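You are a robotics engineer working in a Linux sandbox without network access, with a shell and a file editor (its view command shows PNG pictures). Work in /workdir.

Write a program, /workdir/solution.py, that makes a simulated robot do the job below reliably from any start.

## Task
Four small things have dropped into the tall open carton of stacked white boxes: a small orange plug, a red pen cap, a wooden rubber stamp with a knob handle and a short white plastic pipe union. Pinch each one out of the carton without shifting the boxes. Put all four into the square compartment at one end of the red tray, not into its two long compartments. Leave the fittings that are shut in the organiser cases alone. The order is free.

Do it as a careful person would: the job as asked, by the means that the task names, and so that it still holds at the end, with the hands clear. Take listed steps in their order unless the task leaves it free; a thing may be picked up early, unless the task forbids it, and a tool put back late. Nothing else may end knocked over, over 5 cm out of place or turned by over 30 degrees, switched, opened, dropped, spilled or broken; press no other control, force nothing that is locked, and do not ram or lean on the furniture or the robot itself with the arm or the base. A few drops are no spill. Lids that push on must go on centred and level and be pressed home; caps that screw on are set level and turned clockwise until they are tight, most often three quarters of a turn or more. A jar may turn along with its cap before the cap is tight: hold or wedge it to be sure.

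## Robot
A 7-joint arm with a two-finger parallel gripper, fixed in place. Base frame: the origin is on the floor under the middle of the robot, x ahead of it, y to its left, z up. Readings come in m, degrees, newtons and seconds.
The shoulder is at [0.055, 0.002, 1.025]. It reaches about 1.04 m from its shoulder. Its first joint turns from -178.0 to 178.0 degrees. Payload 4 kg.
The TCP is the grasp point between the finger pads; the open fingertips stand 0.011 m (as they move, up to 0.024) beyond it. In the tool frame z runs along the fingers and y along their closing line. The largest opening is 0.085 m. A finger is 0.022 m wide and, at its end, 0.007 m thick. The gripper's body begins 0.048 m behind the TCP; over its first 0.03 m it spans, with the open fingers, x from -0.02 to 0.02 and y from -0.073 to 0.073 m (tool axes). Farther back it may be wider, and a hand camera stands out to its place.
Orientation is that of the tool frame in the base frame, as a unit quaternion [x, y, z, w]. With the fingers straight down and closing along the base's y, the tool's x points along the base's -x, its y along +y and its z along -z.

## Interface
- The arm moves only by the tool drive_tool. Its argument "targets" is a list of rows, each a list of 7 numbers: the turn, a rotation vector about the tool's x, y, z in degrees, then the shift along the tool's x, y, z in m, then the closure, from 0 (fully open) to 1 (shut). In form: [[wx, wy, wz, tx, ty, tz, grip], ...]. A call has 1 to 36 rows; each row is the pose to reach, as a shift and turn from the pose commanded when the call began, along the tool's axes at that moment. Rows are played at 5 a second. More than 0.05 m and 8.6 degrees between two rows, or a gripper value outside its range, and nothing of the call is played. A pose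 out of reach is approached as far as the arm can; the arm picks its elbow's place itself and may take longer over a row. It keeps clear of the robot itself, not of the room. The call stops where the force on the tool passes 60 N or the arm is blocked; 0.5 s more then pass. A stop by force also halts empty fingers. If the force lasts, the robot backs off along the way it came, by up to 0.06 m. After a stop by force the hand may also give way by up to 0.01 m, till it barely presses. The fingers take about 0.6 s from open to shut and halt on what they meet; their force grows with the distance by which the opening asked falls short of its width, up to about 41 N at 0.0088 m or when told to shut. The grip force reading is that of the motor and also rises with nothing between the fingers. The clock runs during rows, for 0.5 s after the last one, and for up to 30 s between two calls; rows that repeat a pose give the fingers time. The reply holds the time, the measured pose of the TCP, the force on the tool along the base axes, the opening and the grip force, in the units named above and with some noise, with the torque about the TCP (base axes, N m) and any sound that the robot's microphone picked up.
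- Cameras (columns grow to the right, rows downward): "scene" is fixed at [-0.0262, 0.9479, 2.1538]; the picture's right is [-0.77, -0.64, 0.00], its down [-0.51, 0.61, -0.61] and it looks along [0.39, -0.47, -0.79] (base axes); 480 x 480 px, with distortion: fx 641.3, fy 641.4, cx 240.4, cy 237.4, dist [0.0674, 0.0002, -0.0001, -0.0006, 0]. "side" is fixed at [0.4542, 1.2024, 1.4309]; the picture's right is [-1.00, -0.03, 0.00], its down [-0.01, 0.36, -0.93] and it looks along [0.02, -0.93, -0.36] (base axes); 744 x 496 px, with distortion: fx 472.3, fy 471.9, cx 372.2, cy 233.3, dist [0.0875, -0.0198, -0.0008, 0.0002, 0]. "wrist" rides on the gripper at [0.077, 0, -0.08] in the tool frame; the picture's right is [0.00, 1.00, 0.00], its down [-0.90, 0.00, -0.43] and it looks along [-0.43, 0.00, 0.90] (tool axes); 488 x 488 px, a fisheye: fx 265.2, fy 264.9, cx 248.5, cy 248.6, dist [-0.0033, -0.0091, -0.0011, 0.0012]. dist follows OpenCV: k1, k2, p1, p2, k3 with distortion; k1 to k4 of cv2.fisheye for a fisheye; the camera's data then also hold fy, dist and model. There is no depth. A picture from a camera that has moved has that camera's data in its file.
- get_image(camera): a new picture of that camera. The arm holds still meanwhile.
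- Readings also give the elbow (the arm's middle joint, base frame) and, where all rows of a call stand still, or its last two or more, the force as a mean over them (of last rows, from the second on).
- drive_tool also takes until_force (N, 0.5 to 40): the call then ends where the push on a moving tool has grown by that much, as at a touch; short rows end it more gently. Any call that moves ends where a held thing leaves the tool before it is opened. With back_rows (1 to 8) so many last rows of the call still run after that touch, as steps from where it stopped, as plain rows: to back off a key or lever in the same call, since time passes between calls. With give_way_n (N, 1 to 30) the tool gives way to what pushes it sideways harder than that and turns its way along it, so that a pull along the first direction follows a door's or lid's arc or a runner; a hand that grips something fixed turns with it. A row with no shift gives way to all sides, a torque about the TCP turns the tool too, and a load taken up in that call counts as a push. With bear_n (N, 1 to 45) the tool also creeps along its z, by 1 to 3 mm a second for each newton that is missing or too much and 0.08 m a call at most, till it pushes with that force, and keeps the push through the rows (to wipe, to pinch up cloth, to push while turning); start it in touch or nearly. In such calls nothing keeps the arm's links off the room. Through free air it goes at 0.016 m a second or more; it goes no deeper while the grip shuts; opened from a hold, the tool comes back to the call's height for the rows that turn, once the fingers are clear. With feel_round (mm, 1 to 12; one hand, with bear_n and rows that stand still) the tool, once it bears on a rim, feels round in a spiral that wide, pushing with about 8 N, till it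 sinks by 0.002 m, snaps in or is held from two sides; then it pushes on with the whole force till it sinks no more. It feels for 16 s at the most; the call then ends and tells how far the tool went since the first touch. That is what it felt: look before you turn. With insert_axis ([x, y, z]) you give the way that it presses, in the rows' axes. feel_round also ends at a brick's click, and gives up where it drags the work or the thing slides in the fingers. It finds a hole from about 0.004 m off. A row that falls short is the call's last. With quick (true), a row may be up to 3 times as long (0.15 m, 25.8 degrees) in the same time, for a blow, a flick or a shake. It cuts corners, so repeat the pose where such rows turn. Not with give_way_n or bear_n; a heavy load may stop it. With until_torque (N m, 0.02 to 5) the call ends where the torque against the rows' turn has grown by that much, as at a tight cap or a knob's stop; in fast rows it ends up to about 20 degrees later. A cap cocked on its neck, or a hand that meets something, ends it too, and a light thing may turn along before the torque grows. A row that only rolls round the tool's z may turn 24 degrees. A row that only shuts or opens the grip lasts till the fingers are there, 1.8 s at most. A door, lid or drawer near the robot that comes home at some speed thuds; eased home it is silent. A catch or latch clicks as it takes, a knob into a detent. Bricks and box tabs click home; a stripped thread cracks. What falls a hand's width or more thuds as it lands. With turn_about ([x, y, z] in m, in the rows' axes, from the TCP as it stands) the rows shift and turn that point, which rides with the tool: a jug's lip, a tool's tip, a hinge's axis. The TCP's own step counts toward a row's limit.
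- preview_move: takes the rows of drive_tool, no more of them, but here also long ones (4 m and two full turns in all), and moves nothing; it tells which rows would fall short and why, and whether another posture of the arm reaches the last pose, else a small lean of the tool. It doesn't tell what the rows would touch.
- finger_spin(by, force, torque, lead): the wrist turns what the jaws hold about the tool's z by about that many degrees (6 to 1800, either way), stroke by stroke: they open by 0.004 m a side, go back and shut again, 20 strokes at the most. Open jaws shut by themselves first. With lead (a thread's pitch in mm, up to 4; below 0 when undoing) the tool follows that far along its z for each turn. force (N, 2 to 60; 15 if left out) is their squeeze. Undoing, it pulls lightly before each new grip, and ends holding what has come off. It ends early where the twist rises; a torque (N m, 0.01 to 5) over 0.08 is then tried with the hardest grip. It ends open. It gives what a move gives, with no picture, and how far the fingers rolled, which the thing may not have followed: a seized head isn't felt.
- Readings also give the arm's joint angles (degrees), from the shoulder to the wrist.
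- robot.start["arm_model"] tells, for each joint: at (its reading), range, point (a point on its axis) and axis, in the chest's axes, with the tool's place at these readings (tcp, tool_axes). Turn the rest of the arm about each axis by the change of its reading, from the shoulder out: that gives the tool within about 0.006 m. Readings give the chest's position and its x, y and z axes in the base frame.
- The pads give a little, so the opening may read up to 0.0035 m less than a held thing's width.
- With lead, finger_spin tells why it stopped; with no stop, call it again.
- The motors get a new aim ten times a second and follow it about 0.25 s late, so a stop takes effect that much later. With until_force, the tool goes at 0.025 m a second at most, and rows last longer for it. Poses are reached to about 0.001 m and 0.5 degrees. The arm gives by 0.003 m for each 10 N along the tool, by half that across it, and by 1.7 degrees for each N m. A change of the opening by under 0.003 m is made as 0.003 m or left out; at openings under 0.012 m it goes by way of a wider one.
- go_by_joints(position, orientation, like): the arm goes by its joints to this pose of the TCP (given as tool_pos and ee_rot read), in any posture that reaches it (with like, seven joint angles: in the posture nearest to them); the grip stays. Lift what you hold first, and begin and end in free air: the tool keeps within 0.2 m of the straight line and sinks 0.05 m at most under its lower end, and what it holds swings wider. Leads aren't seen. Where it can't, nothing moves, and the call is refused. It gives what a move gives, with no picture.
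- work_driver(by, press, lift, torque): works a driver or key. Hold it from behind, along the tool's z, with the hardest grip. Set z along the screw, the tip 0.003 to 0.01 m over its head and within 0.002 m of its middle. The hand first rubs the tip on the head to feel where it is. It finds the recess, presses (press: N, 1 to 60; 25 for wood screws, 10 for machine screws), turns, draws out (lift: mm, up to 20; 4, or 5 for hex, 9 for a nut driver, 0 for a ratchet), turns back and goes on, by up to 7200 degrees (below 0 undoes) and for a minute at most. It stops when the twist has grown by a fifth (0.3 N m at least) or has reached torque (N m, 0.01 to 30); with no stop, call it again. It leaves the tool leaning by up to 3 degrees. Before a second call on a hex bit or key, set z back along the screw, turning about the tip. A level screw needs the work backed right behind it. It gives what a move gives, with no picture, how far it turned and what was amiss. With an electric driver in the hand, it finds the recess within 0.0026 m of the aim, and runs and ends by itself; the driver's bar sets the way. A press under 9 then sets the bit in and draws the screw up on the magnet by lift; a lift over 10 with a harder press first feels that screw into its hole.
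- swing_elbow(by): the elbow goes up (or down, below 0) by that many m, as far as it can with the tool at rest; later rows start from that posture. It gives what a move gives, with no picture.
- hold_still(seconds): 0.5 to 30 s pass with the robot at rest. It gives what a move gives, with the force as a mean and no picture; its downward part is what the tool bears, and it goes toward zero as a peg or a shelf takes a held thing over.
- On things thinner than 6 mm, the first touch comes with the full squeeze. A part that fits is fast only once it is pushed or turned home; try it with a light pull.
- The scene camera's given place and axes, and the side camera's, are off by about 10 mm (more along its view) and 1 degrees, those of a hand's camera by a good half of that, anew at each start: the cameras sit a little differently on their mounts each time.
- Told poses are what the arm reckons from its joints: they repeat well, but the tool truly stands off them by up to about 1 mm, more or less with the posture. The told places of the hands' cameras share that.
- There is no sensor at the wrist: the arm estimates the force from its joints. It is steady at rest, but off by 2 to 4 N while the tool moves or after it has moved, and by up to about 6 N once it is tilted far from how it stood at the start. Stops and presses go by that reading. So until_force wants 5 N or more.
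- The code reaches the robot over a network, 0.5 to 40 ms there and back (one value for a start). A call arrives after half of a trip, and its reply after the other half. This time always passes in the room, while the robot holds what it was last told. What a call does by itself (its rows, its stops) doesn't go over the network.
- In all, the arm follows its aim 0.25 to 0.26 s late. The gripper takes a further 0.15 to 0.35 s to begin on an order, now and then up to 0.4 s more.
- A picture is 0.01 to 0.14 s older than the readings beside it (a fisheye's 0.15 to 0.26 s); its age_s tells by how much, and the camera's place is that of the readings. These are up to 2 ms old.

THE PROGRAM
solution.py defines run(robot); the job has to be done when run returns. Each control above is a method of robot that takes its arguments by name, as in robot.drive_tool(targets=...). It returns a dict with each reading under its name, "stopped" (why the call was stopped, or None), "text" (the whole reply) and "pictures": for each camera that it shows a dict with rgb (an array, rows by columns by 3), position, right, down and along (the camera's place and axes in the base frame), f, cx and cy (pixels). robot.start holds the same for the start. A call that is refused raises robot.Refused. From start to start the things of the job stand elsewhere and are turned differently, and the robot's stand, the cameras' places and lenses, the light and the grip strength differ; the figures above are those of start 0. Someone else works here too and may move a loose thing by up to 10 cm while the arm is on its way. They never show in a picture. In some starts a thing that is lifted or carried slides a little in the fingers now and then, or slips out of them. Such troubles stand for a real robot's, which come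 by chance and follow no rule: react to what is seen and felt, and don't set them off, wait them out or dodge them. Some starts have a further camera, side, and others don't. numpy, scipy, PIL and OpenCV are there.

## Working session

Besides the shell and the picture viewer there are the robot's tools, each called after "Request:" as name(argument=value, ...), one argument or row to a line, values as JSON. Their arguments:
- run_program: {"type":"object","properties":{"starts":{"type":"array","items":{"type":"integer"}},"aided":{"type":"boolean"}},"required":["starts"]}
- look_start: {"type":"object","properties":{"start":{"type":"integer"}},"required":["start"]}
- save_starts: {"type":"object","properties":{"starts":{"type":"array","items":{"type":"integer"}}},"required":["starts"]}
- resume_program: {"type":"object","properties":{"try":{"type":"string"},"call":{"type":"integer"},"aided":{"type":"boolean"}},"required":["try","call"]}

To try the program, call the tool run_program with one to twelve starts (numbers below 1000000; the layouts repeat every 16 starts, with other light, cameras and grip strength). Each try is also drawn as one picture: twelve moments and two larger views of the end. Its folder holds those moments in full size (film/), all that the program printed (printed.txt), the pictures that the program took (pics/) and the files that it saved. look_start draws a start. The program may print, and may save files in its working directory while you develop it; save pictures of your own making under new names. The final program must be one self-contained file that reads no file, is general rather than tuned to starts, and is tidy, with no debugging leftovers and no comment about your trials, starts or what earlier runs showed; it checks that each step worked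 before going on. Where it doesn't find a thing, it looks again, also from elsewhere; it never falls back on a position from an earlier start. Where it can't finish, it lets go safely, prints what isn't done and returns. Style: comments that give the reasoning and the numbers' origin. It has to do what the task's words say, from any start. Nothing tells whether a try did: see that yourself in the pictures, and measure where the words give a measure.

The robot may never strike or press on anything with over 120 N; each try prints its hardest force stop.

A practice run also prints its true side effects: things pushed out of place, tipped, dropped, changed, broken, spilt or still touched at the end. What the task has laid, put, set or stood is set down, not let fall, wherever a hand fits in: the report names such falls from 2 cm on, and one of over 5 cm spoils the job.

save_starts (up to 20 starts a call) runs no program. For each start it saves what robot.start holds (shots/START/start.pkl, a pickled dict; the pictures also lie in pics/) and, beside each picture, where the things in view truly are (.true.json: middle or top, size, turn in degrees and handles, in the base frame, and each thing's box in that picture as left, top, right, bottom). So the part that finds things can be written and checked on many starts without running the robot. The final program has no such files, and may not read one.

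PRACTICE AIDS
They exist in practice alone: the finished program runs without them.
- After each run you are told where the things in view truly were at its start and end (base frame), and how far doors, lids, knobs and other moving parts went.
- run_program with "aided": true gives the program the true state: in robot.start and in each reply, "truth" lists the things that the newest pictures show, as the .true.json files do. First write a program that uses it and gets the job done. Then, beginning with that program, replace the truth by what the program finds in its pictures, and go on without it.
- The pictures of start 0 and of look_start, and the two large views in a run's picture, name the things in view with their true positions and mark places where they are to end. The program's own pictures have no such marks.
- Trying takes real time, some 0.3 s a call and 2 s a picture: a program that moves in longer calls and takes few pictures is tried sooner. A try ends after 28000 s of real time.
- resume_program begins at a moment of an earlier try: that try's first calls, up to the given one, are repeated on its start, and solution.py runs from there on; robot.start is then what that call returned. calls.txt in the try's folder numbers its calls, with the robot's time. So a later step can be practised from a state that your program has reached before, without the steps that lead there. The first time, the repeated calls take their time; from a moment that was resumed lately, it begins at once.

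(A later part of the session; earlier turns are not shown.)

```bash
cd /workdir; cat src/7_job.py; cat dev/tail.py
```

```text
# ------------------------------------------------------------------------------------------------------ the job

# The first views, taken before anything is known: bearing off the tray's, radius, height over the shoulder, lean, roll.
# They stay close to the robot and a hand's width over anything that the arm could reach into from above.
SWEEP = ((0, 0.36, 0.355, 42, 0), (20, 0.35, 0.38, 52, 0), (40, 0.35, 0.355, 44, 30), (12, 0.42, 0.36, 42, 45),
         (-12, 0.42, 0.36, 42, -45), (-40, 0.35, 0.355, 44, -30), (-20, 0.35, 0.38, 52, 0))
SQUEEZE = 0.009         # asking for this much less than a thing's width gives the full grip
ROUNDS = 6              # tries for each thing


class Slipped(Trouble):
    """The thing has left the fingers."""


class Missing(Trouble):
    """A search of the whole bench didn't turn up the thing. That counts as three tries."""


class Bumped(Exception):
    """The arm has met something where the models have free air, so they can't be trusted any further."""


class Job:
    def __init__(self, robot):
        self.robot, self.arm, self.world = robot, Arm(robot), World()
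        self.planner = Planner(self.arm, self.world)
        self.mount = level_frame([0, 0, 0])
        self.load = None        # what the fingers hold
        self.grasp = None       # how and where they took it
        self.last_seen = {}     # Kind: where to begin looking for it once it is missing

    # ---------------------------------------------------------------------------------------------- moving

    @property
    def body(self):
        hand = hand_points(round(self.arm.opening, 3))
        return hand if self.load is None else np.vstack([hand, self.load.body])

    def obstacles(self, but=None):
        """What may hide a thing: the world's obstacles, the floors (less their error) and what is in the fingers."""
        held = [solid.within(self.arm.tool @ self.load.held) for solid in self.load.kind.solids] if self.load else []
        return self.world.obstacles(but) + [floor.shrunk(0.004) for floor in self.world.floors()] + held

    def check_load(self):
        """Empty fingers shut on to the opening asked, 9 mm under the thing's width."""
        if self.load and self.arm.opening < self.load.width - 0.6 * SQUEEZE:
            load, self.load = self.load, None
            self.last_seen[load.kind] = load.kind.middle(self.arm.tool @ load.held)
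            raise Slipped(f"the {load.kind.name} slipped")

    def travel(self, poses, **how):
        """Follow poses; False if something stopped the arm."""
        if poses is None:
            raise NoWay("out of the arm's reach")
        return self.arrived(self.arm.travel(poses, **how))

    def arrived(self, whole_way):
        if self.load and "left the tool" in self.arm.halt:
            self.arm.rest(1.0)
        self.check_load()
        return whole_way

    def back_off(self, step):
        self.travel(self.planner.way_out(self.arm.tool, step))

    def crossed(self, whole_way):
        """Check a move through free air, where nothing should touch the arm."""
        if "force" in self.arm.halt:
            raise Bumped(f"the arm was {self.arm.halt}")
        return self.arrived(whole_way)

    def swing(self, goal, solids):
        """Go by the joints if that way is clear, and so near the straight line that the arm has no cause to leave it."""
        start, way = self.arm.tool, self.arm.way_by_joints(goal)
        aside = np.linalg.norm(way.p - np.linspace(start.p, goal.p, len(way)), axis=1).max()
        if (aside < 0.15 and way.p[:, 2].min() > min(start.p[2], goal.p[2]) - 0.04
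                and self.planner.room_along(way, self.body, solids, 0.03) > 0.024):
            with suppress(self.robot.Refused):
                return self.crossed(self.arm.go_by_joints(goal))
        return False

    def go(self, goal):
        """Go to a pose in free air by a clear route."""
        arm, solids = self.arm, self.world.obstacles() + self.world.floors()
        for _ in range(4):
            if clearance(solids, stacked([arm.tool]), self.body, 0.01)[0] > 0.001:
                break
            self.travel(self.planner.lift(arm.tool, self.body, 0.02 * UP))
        for _ in range(3):
            if arm.may_drift(goal) and self.swing(goal, solids):
                return
            legs = self.planner.route(arm.tool, goal, self.body, solids)
            if all(self.crossed(arm.travel(leg, settle=3 * (leg is legs[-1]))) for leg in legs):
                arm.raise_elbow()
                self.check_load()
                return
            # A row has fallen short, as the elbow has drifted. That is set right here, or else a little higher up.
            higher = arm.within_reach(arm.tool.p + np.outer([0, 0.04, 0.08], UP), *arm.lean_and_twist(arm.tool))
            if not any(self.swing(pose, solids) for pose in higher or ()):
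                arm.raise_elbow()
        raise NoWay("the arm falls short of its pose")

    def go_off(self, tool, step):
        """Go to a step away from a pose."""
        way = self.planner.way_out(tool, step)
        if way is None:
            raise NoWay("out of the arm's reach")
        self.go(way[-1])

    # --------------------------------------------------------------------------------------------- looking

    def look(self):
        picture = self.robot.get_image(camera="wrist")["pictures"]["wrist"]
        return View(picture, self.arm.tool, self.arm.opening, self.mount)

    def tour(self, target, count, height, spread):
        """Pictures of a target from several sides; from higher up if there is no room at that height."""
        views, body = [], self.body if self.load else hand_points(FULL_OPENING)
        for higher in (0, 0.07, 0.14):
            for tool in self.planner.vantages(target, count - len(views), height + higher, spread, body):
                with suppress(NoWay):
                    self.go(tool)
                    self.open_hand()
                    views.append(self.look())
            if len(views) >= count:
                break
        return views

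    def recalibrate(self, views):
        self.mount, points = calibrate(views)
        for view in views:
            view.remount(self.mount)
        return points

    def tray_bearing(self):
        """From the scene camera, for a bench about as high as the shoulder. It only has to be good to 15 degrees."""
        picture = self.robot.get_image(camera="scene")["pictures"]["scene"]
        (column, row), area = largest_red_patch(picture["rgb"])
        ray = np.array([column - picture["cx"], row - picture["cy"], picture["f"]]) @ [
            picture["right"], picture["down"], picture["along"]]
        if area < 500 or ray[2] >= 0:
            return 0.0
        return self.arm.azimuth(picture["position"] + ray * (self.arm.shoulder[2] - 0.1 - picture["position"][2]) / ray[2])

    def survey(self):
        """Find what stands on the bench, turning further to each side if the first views don't show it."""
        ahead = self.tray_bearing()
        for aside in (0, -30, 30, -70, 70):
            try:
                return self.inspect(self.sweep(ahead + aside * DEG))
            except (Trouble, self.robot.Refused) as trouble:
                print(f"{trouble}; looking from elsewhere")
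        raise Trouble("the tray and the carton weren't both found")

    def sweep(self, ahead):
        """Find the tray and the carton roughly, from high up."""
        arm, world, level, views = self.arm, self.world, self.arm.shoulder[2], []
        # Straight up first, then in toward the robot and leaning, as the arm can't hold the hand high and upright.
        self.crossed(arm.glide(replace(arm.tool, p=np.maximum(arm.tool.p, [-1, -1, level + 0.215])), settle=0))
        twist = np.clip(arm.state["joint angles"][6], -90, 90) * DEG
        self.crossed(arm.glide(arm.polar(arm.azimuth(arm.tool.p), 0.34, level + 0.325, 35 * DEG, twist), settle=0))
        for off, radius, z, lean, roll in SWEEP:
            with suppress(self.robot.Refused):
                self.crossed(arm.go_by_joints(arm.polar(ahead + off * DEG, radius, level + z, lean * DEG, roll * DEG)))
                views.append(self.look())
        self.recalibrate(views)
        world.tray = find_tray(views, level + np.arange(-0.25, 0.1, 0.005))
        # Other cartons may stand about, but not with their middles in the arm's reach.
        world.carton = find_carton(views, world.tray, arm.shoulder, 0.9)
        return views

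    def inspect(self, sweep):
        """Measure the carton, what is in it and the tray from close by, before the hand goes anywhere low."""
        world = self.world
        # Till they are measured, the flaps count as well out and the boxes as 9 cm higher than the rim.
        world.flaps, world.fill, world.things = [45 * DEG] * 4, world.carton.p[2], {}
        world.boxes = [block([*np.negative(CARTON_HALF), 0], [*CARTON_HALF, 0.09]).within(world.carton)]
        height = world.carton.p[2] + 0.16
        carton_views = self.tour(world.carton.p, 12, height, 0.28)
        if len(carton_views) < 6:
            raise Trouble("the hand can't get over the carton")
        tray_views = self.tour(world.square, 5, height - 0.05, 0.22)
        views = sweep + carton_views + tray_views
        points = self.recalibrate(views)
        world.tray = find_tray(sweep + tray_views, world.tray.p[2] + np.arange(-0.04, 0.04, 0.004))
        carton = find_carton(carton_views, world.tray, world.carton.p, 0.1)
        world.carton = refine(CARTON_OUTLINE, carton, carton_views, [], UPRIGHT, (1.4, 1))
        world.flaps = find_flaps(views, world.carton)
        edges = carton_edges(carton_views + sweep, world.carton)
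        world.fill, world.boxes = world.carton.p[2] + find_fill(edges), []
        # The things' own edges mustn't count as boxes, so they are found first; the rest may stand on the boxes.
        self.find(KINDS, carton_views, world.carton.p, 0.26)
        world.boxes = find_boxes(edges, carton_views + sweep, world)
        self.find([kind for kind in KINDS if kind not in world.things], carton_views, world.carton.p, 0.26)
        if not world.things:
            raise Trouble("none of the things is in this carton")
        world.clutter = find_clutter(points, world, self.arm.shoulder)

    def find(self, kinds, views, middle, reach):
        for kind in kinds if views else ():
            frame, fit = find_thing(kind, self.world.spots(middle, reach), views, self.obstacles(but=kind))
            if fit > SURE:
                self.world.things[kind] = frame

    def review(self, views, middle, target=None):
        """Check the things near a middle that the views should show; the target is measured anew in any case."""
        world = self.world
        for kind, before in list(world.things.items()):
            solids, place = self.obstacles(but=kind), kind.middle(before)
            if not views or np.linalg.norm((place - middle)[:2]) > 0.2 or not well_in_view(kind, before, views, solids):
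                continue
            frame, fit = settle(kind, before, views, solids)
            if fit < SURE:
                # Either it shows badly, or it has been moved, which is by 10 cm at most.
                other, other_fit = find_thing(kind, world.spots(place, 0.12), views, solids)
                if other_fit > max(SURE, fit + 0.12):
                    frame = other
                elif fit < 0.2:
                    self.lose(kind)
                    continue
            # One view is good to 3 mm, which is no better than what is known of a thing that hasn't moved.
            if kind is target or len(views) > 2 or kind.shift(before, frame) > 0.005:
                world.things[kind] = frame

    def lose(self, kind):
        self.last_seen[kind] = kind.middle(self.world.things.pop(kind))

    def look_round(self, middle, reach):
        """Look at a place from four sides, check what is known there, and find what is missing."""
        world = self.world
        in_carton = (np.abs(world.carton.into(middle)[:2]) < CARTON_HALF).all()
        rim, height = (world.carton.p[2], 0.14) if in_carton else (world.tray.p[2], 0.18)
        views = self.tour(np.append(middle[:2], rim - 0.02), 4, rim + height, 0.16)
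        self.review(views, middle)
        self.find([kind for kind in KINDS if kind not in world.things and not (self.load and self.load.kind is kind)],
                  views, middle, reach)

    def hunt(self, kind):
        """Look for a missing thing: where it was last, then in the tray, in the carton and on the bench round them."""
        world = self.world
        places = [(world.tray.out([[x, 0, 0]])[0], 0.2) for x in (0.1, -0.1)]
        places += [(world.carton.out([[0, y, 0]])[0], 0.2) for y in (-0.1, 0.1)]
        places += [(world.tray.out([[x, y, 0]])[0], 0.25) for x in (0.15, -0.15) for y in (0.2, -0.2)]
        if kind in self.last_seen:
            places.append((self.last_seen[kind], 0.2))
            places.sort(key=lambda place: np.linalg.norm((place[0] - self.last_seen[kind])[:2]) + (place[1] > 0.2))
        for middle, reach in places:
            self.look_round(middle, reach)
            if kind in world.things:
                return
        raise Missing(f"the {kind.name} wasn't found")

    def review_tray(self, view):
        """The tray is loose too. What stands in it moves with it."""
        world, solids = self.world, self.obstacles()
        solids = [solid for solid in solids if solid.frame.p[2] + solid.half[2] > world.tray.p[2] + 0.002]
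        tray, fit = best_fit(TRAY_OUTLINE, [world.tray], [view], solids, ON_FLOOR)
        if fit < TRAY_SURE:
            views = [view] + self.tour(world.tray.p, 3, world.tray.p[2] + 0.25, 0.16)
            tray = find_tray(views, world.tray.p[2:])
        corners = np.c_[grid(*zip(SQUARE_LOW, SQUARE_HIGH)), np.zeros(4)]
        if np.linalg.norm(tray.out(corners) - world.tray.out(corners), axis=1).max() > 0.005:
            for kind, frame in world.things.items():
                if (np.abs(world.tray.into(kind.middle(frame))[:2]) < TRAY_HALF).all():
                    world.things[kind] = tray @ world.tray.inverse @ frame
            world.tray = tray

    # ------------------------------------------------------------------------------------------- handling

    def close_in(self, kind, later):
        """Bring the open fingers round a thing, looking over it and again down there, for it may be moved meanwhile."""
        arm, planner, things = self.arm, self.planner, self.world.things

        def all_stays(within):
            before = dict(things)
            self.review([self.look()], before[kind].p, kind)
            return all(other in things and other.shift(place, things[other]) < within for other, place in before.items())

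        for _ in range(4):
            if kind not in things:
                raise Trouble(f"the {kind.name} has gone from its place")
            grasp, reserved = planner.pick(kind, [other for other in later if other in things])
            offset = grasp.tool.p - kind.middle(things[kind])
            if arm.opening > grasp.opening:
                arm.set_fingers(grasp.opening)
            self.go_off(grasp.tool, grasp.away)
            if abs(arm.opening - grasp.opening) > 0.002:
                arm.set_fingers(grasp.opening)
            if not all_stays(0.004):
                continue
            goal = Frame(kind.middle(things[kind]) + offset, grasp.tool.R)
            # A touch in the last 3 mm is the fingertips' on the floor.
            self.travel(planner.leg(arm.tool, goal, 0.008), until_force=8)
            if np.linalg.norm(arm.tool.p - goal.p) > 0.003:
                self.back_off(grasp.tool.p + grasp.away - arm.tool.p)
                self.lose(kind)
                raise Trouble(f"the hand was stopped on its way down to the {kind.name}")
            if all_stays(0.005):
                return grasp, reserved
            self.back_off(grasp.away)
        raise Trouble(f"the {kind.name} doesn't stay put")

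    def pinch(self, kind, grasp):
        """Shut the fingers, tell from their opening how they hold the thing, and lift it out."""
        arm, load = self.arm, grasp.load
        as_seen = arm.tool.inverse @ self.world.things[kind]
        self.lose(kind)
        arm.set_fingers(load.width - SQUEEZE)
        # The pads give by up to 3.5 mm, and the cap's clip adds 3 mm.
        if not load.width - 0.5 * SQUEEZE < arm.opening < grasp.span + 0.005:
            arm.set_fingers(grasp.opening)
            self.back_off(grasp.away)
            raise Trouble(f"the fingers didn't shut on the {kind.name}")
        if arm.opening > load.width + 0.005:
            load = replace(load, held=as_seen)
        self.load, self.grasp = load, replace(grasp, tool=arm.tool)
        if not self.travel(self.planner.lift(arm.tool, self.body, grasp.away), settle=0):
            raise Trouble(f"the {kind.name} caught on something")

    def lower(self, place, away=UP):
        """Lower the load till it touches, at last by 1 mm a row; False if something stops it well short of that."""
        arm, near = self.arm, Frame(place.p + 0.012 * unit(away), place.R)
        self.travel(self.planner.leg(arm.tool, near, 0.008), until_force=10, settle=0)
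        if arm.tool.p[2] > near.p[2] + 0.003:
            return False
        # The force reading wanders by nearly as much as a touch adds, so an early stop has to come twice to count.
        for _ in range(2):
            self.arrived(arm.glide(Frame(place.p - 0.01 * UP, place.R), step=0.001, until_force=5, settle=0))
            if arm.tool.p[2] < place.p[2] + 0.004:
                break
        return True

    def release(self, away):
        load, opening = self.load, max(self.load.release, self.arm.opening + 0.008)
        self.load, self.world.things[load.kind] = None, resting(load.kind, self.arm.tool @ load.held)
        self.arm.set_fingers(opening)
        self.back_off(away)

    def deliver(self, reserved):
        """Carry the load over the compartment, see that all is still as it was, and set it down."""
        world, kind, over_rim = self.world, self.load.kind, (TRAY_HEIGHT + 0.02) * UP
        place = self.planner.set_down(self.load, reserved).tool
        for _ in range(3):
            self.go_off(place, over_rim + 0.03 * UP)
            view, known = self.look(), len(world.things)
            self.review_tray(view)
            self.review([view], world.square)
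            if len(world.things) < known:
                self.look_round(world.square, 0.2)
            place = self.planner.set_down(self.load, reserved).tool
            self.go_off(place, over_rim)
            if self.lower(place):
                self.release(over_rim)
                self.review([self.look()], world.square)
                return
            self.back_off(place.p + over_rim - self.arm.tool.p)
            self.look_round(world.square, 0.2)
        raise Trouble(f"the {kind.name} doesn't go down into the compartment")

    def put_back(self):
        """The place that a load came from is known to bear it and to have room for the hand."""
        self.go_off(self.grasp.tool, self.grasp.away)
        self.lower(self.grasp.tool, self.grasp.away)
        self.release(self.grasp.away)

    def transfer(self, kind, later, again):
        if again and kind in self.world.things:
            self.look_round(kind.middle(self.world.things[kind]), 0.2)
        if kind not in self.world.things:
            self.hunt(kind)
        if not self.world.in_square(kind):
            grasp, reserved = self.close_in(kind, later)
            self.pinch(kind, grasp)
            self.deliver(reserved)

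    def recover(self):
        """After a trouble: an empty hand, clear of the tray, and time for what has fallen to come to rest."""
        with suppress(Slipped):
            if self.load:
                self.put_back()
        self.arm.rest(1.5)
        inside = (np.abs(self.world.tray.into(self.arm.tool.p)[:2]) < TRAY_HALF).all()
        if inside and self.arm.tool.p[2] < self.world.tray.p[2] + 0.03:
            self.back_off((self.world.tray.p[2] + 0.05 - self.arm.tool.p[2]) * UP)

    def let_go(self):
        """On giving up: a load goes back where it came from, or failing that gently onto what is under it."""
        with suppress(Trouble, Bumped, self.robot.Refused):
            if self.load:
                self.put_back()
        with suppress(Trouble, self.robot.Refused):
            if self.load:
                height = self.arm.tool.p[2] - self.world.bench
                if not self.travel(self.planner.way_out(self.arm.tool, -height * UP), until_force=6):
                    self.release(0.1 * UP)

    def open_hand(self):
        """Open fingers hide least of a picture."""
        near = clearance(self.world.obstacles(), stacked([self.arm.tool]), hand_points(FULL_OPENING), 0.02)[0] < 0.01
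        if self.load is None and self.arm.opening < FULL_OPENING - 0.005 and not near:
            self.arm.set_fingers(FULL_OPENING)

    def undone(self):
        return [kind for kind in KINDS if not self.world.in_square(kind)]

    def work(self):
        """Each thing gets its turns. The job is done only when a last look says so."""
        self.survey()
        things, tries, checked = self.world.things, dict.fromkeys(KINDS, 0), False
        while True:
            waiting = [kind for kind in self.undone() if tries[kind] < ROUNDS]
            if not waiting and checked:
                return
            checked = not waiting
            try:
                if waiting:
                    # A missing thing comes first, as it may lie in the way of the others; a stubborn one comes last.
                    kind = min(waiting, key=lambda kind: (tries[kind] // 3, kind in things))
                    tries[kind] += 1
                    self.transfer(kind, [other for other in waiting if other is not kind], tries[kind] > 1)
                else:
                    self.review(self.tour(self.world.square, 3, self.world.tray.p[2] + 0.16, 0.1), self.world.square)
            except (Trouble, self.robot.Refused) as trouble:
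                print(f"{trouble}; looking again")
                self.recover()
                if isinstance(trouble, Missing):
                    tries[kind] += 2


def run(robot):
    job = Job(robot)
    try:
        job.work()
    except (Trouble, Bumped, robot.Refused) as trouble:
        print(f"Giving up: {trouble}")
        job.let_go()
    left = job.undone()
    print("Not in the square compartment: " + ", ".join(kind.name for kind in left) if left
          else "All four things are in the square compartment.")


import pickle, time, sys, traceback
_run = run
class Rec:
    def __init__(s,robot):
        s.r=robot;s.start=robot.start;s.Refused=robot.Refused;s.log=[];s.state=robot.start;s.f=open('log.txt','w');s.n=0;s.job=None;s.t0=time.time()
    def say(s,*a): print(*a,file=s.f,flush=True)
    def __getattr__(s,n):
        def call(**k):
            r=getattr(s.r,n)(**k);s.n+=1;tag=[f.name for f in traceback.extract_stack()[:-1] if hasattr(Job,f.name) and f.name not in('work','look','travel','transfer','crossed','go_off')]
            if n=='get_image':
                s.log.append(dict(r,tag=' '.join(tag),call=s.n,world=snap(s.job),state={a:b for a,b in s.state.items() if a not in('pictures','truth')}));s.say(s.n,'picture',len(s.log)-1,*tag)
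            else:
                s.state=r;s.say(s.n,*tag,n,len(k.get('targets',[])),k.get('until_force',''),'t',r['time_s'],r['tool_pos'],'F',r['wrist_force'],'w',r['gripper_width'],r['grip_force'],'q',np.round(r['joint angles']).astype(int).tolist(),r['stopped'] or '',*[l for l in r['text'].split('\n') if ':' not in l[:16] or 'sound' in l][1:2])
            return r
        return call
def snap(j):
    w=j.world;F=lambda f:None if f is None else (f.p,f.R)
    return dict(mount=F(j.mount),tray=F(w.tray),carton=F(w.carton),flaps=list(w.flaps),fill=w.fill,boxes=[(F(b.frame),b.half,b.round) for b in w.boxes],clutter=[(F(b.frame),b.half,b.round) for b in w.clutter],things={k.name:F(f) for k,f in w.things.items()},load=j.load and (j.load.kind.name,F(j.load.held),j.load.width))
def run(robot):
    np.set_printoptions(precision=4,suppress=True,linewidth=200)
    rec=Rec(robot);G=globals();init=Job.__init__
    def _init(s,r): init(s,r);rec.job=s
    Job.__init__=_init
    def trace(owner,name,show):
        f=owner[name] if isinstance(owner,dict) else getattr(owner,name)
        def g(*a,**k):
            t=time.time();r=f(*a,**k);rec.say('     ',name,show(a,r),'%.1fs'%(time.time()-t));return r
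        owner.__setitem__(name,g) if isinstance(owner,dict) else setattr(owner,name,g)
    trace(G,'settle',lambda a,r:f'{a[0].name} {len(a[2])}v {a[0].middle(r[0])} up {r[0].R[2,2]:.2f} moved {np.linalg.norm(a[0].middle(r[0])-a[0].middle(a[1]))*1000:.1f} fit {r[1]:.2f}')
    trace(G,'find_thing',lambda a,r:f'{a[0].name} {r[1]:.2f}')
    trace(G,'best_fit',lambda a,r:f'{r[0] and r[0].p} {r[1]:.2f}')
    trace(G,'calibrate',lambda a,r:f'{r[0].p} {len(r[1])}')
    trace(G,'find_clutter',lambda a,r:len(r));trace(G,'find_boxes',lambda a,r:len(r));trace(G,'find_flaps',lambda a,r:np.degrees(r));trace(G,'find_fill',lambda a,r:r)
    L=lambda p,m:'lean %d twist %d room %.1f'%(round(np.linalg.norm(p.arm.lean_and_twist(m.tool)[0])/DEG),round(wrap(p.arm.lean_and_twist(m.tool)[1]-p.arm.azimuth(m.tool.p))/DEG),float(m.room)*1000)
    trace(Planner,'pick',lambda a,r:a[1].name+' '+L(a[0],r[0])+f' w {r[0].load.width} span {r[0].span} away {r[0].away}')
    sd=Planner.set_down
    def _sd(s,*a):
        r=sd(s,*a)
        if sys._getframe(1).f_code.co_name!='pick':rec.say('      set_down',L(s,r),r.tool.p,'merit %.1f up %.2f'%(r.merit,(r.tool@a[0].held).R[2,2]))
        return r
    Planner.set_down=_sd
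    G['print']=lambda *a,**k:(__import__('builtins').print(*a,**k),None if k else rec.say('##',*a))
    try: _run(rec)
    finally:
        pickle.dump(dict(log=rec.log,start=robot.start,world=snap(rec.job)),open('log.pkl','wb'));rec.say('real',round(time.time()-rec.t0),'cpu',round(time.process_time()),'MB',__import__('resource').getrusage(0).ru_maxrss//1024)
```

```bash
cd /workdir; cp -r src src_before_tidy; awk 'length>120 {print FILENAME":"FNR": "length}' src/*.py; cat dev/ed.py; cat src/[1-9]*.py > /tmp/all.py; python -m pyflakes /tmp/all.py 2>&1 | head; python - <<'E'
import ast,re,collections
s=open('/tmp/all.py').read()
t=ast.parse(s)
names=set()
for n in ast.walk(t):
    if isinstance(n,(ast.FunctionDef,ast.ClassDef)):names.add(n.name)
    if isinstance(n,ast.Name) and isinstance(n.ctx,ast.Store):names.add(n.id)
    if isinstance(n,ast.Attribute) and isinstance(n.ctx,ast.Store):names.add(n.attr)
    if isinstance(n,ast.alias):names.add(n.asname or n.name)
for n in sorted(names):
    if len(re.findall(r'\b'+re.escape(n)+r'\b',s))<2:print(n)
E
ls; ls tries 2>/dev/null | tail; free -m
```

```text
src/2_arm.py:128: 121
src/4_plan.py:160: 125
src/4_plan.py:165: 122
src/4_plan.py:217: 121
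src/4_plan.py:231: 127
src/4_plan.py:233: 127
src/4_plan.py:249: 121
src/4_plan.py:282: 122
src/4_plan.py:301: 123
src/4_plan.py:360: 126
src/5_see.py:57: 121
src/5_see.py:224: 126
src/5_see.py:245: 123
src/6_find.py:49: 123
src/6_find.py:57: 122
src/6_find.py:112: 121
src/6_find.py:128: 127
src/6_find.py:189: 122
src/6_find.py:220: 126
src/6_find.py:223: 127
src/7_job.py:75: 121
src/7_job.py:145: 123
src/7_job.py:279: 121
def sub(f,a,b):
    f='/workdir/src/'+f;s=open(f).read();assert s.count(a)==1,(f,a,s.count(a));open(f,'w').write(s.replace(a,b))
def between(f,a,b,new):
    f='/workdir/src/'+f;s=open(f).read();i=s.index(a);j=s.index(b,i) if b else len(s);open(f,'w').write(s[:i]+new+s[j:])
python3.13: No module named pyflakes
__add__
__getitem__
__len__
__matmul__
__pycache__
dev
pics
runs
shots
solution.py
src
src_before_tidy
start0
               total        used        free      shared  buff/cache   available
Mem:            3984         347        3324          13         539        3637
Swap:              0           0           0
```

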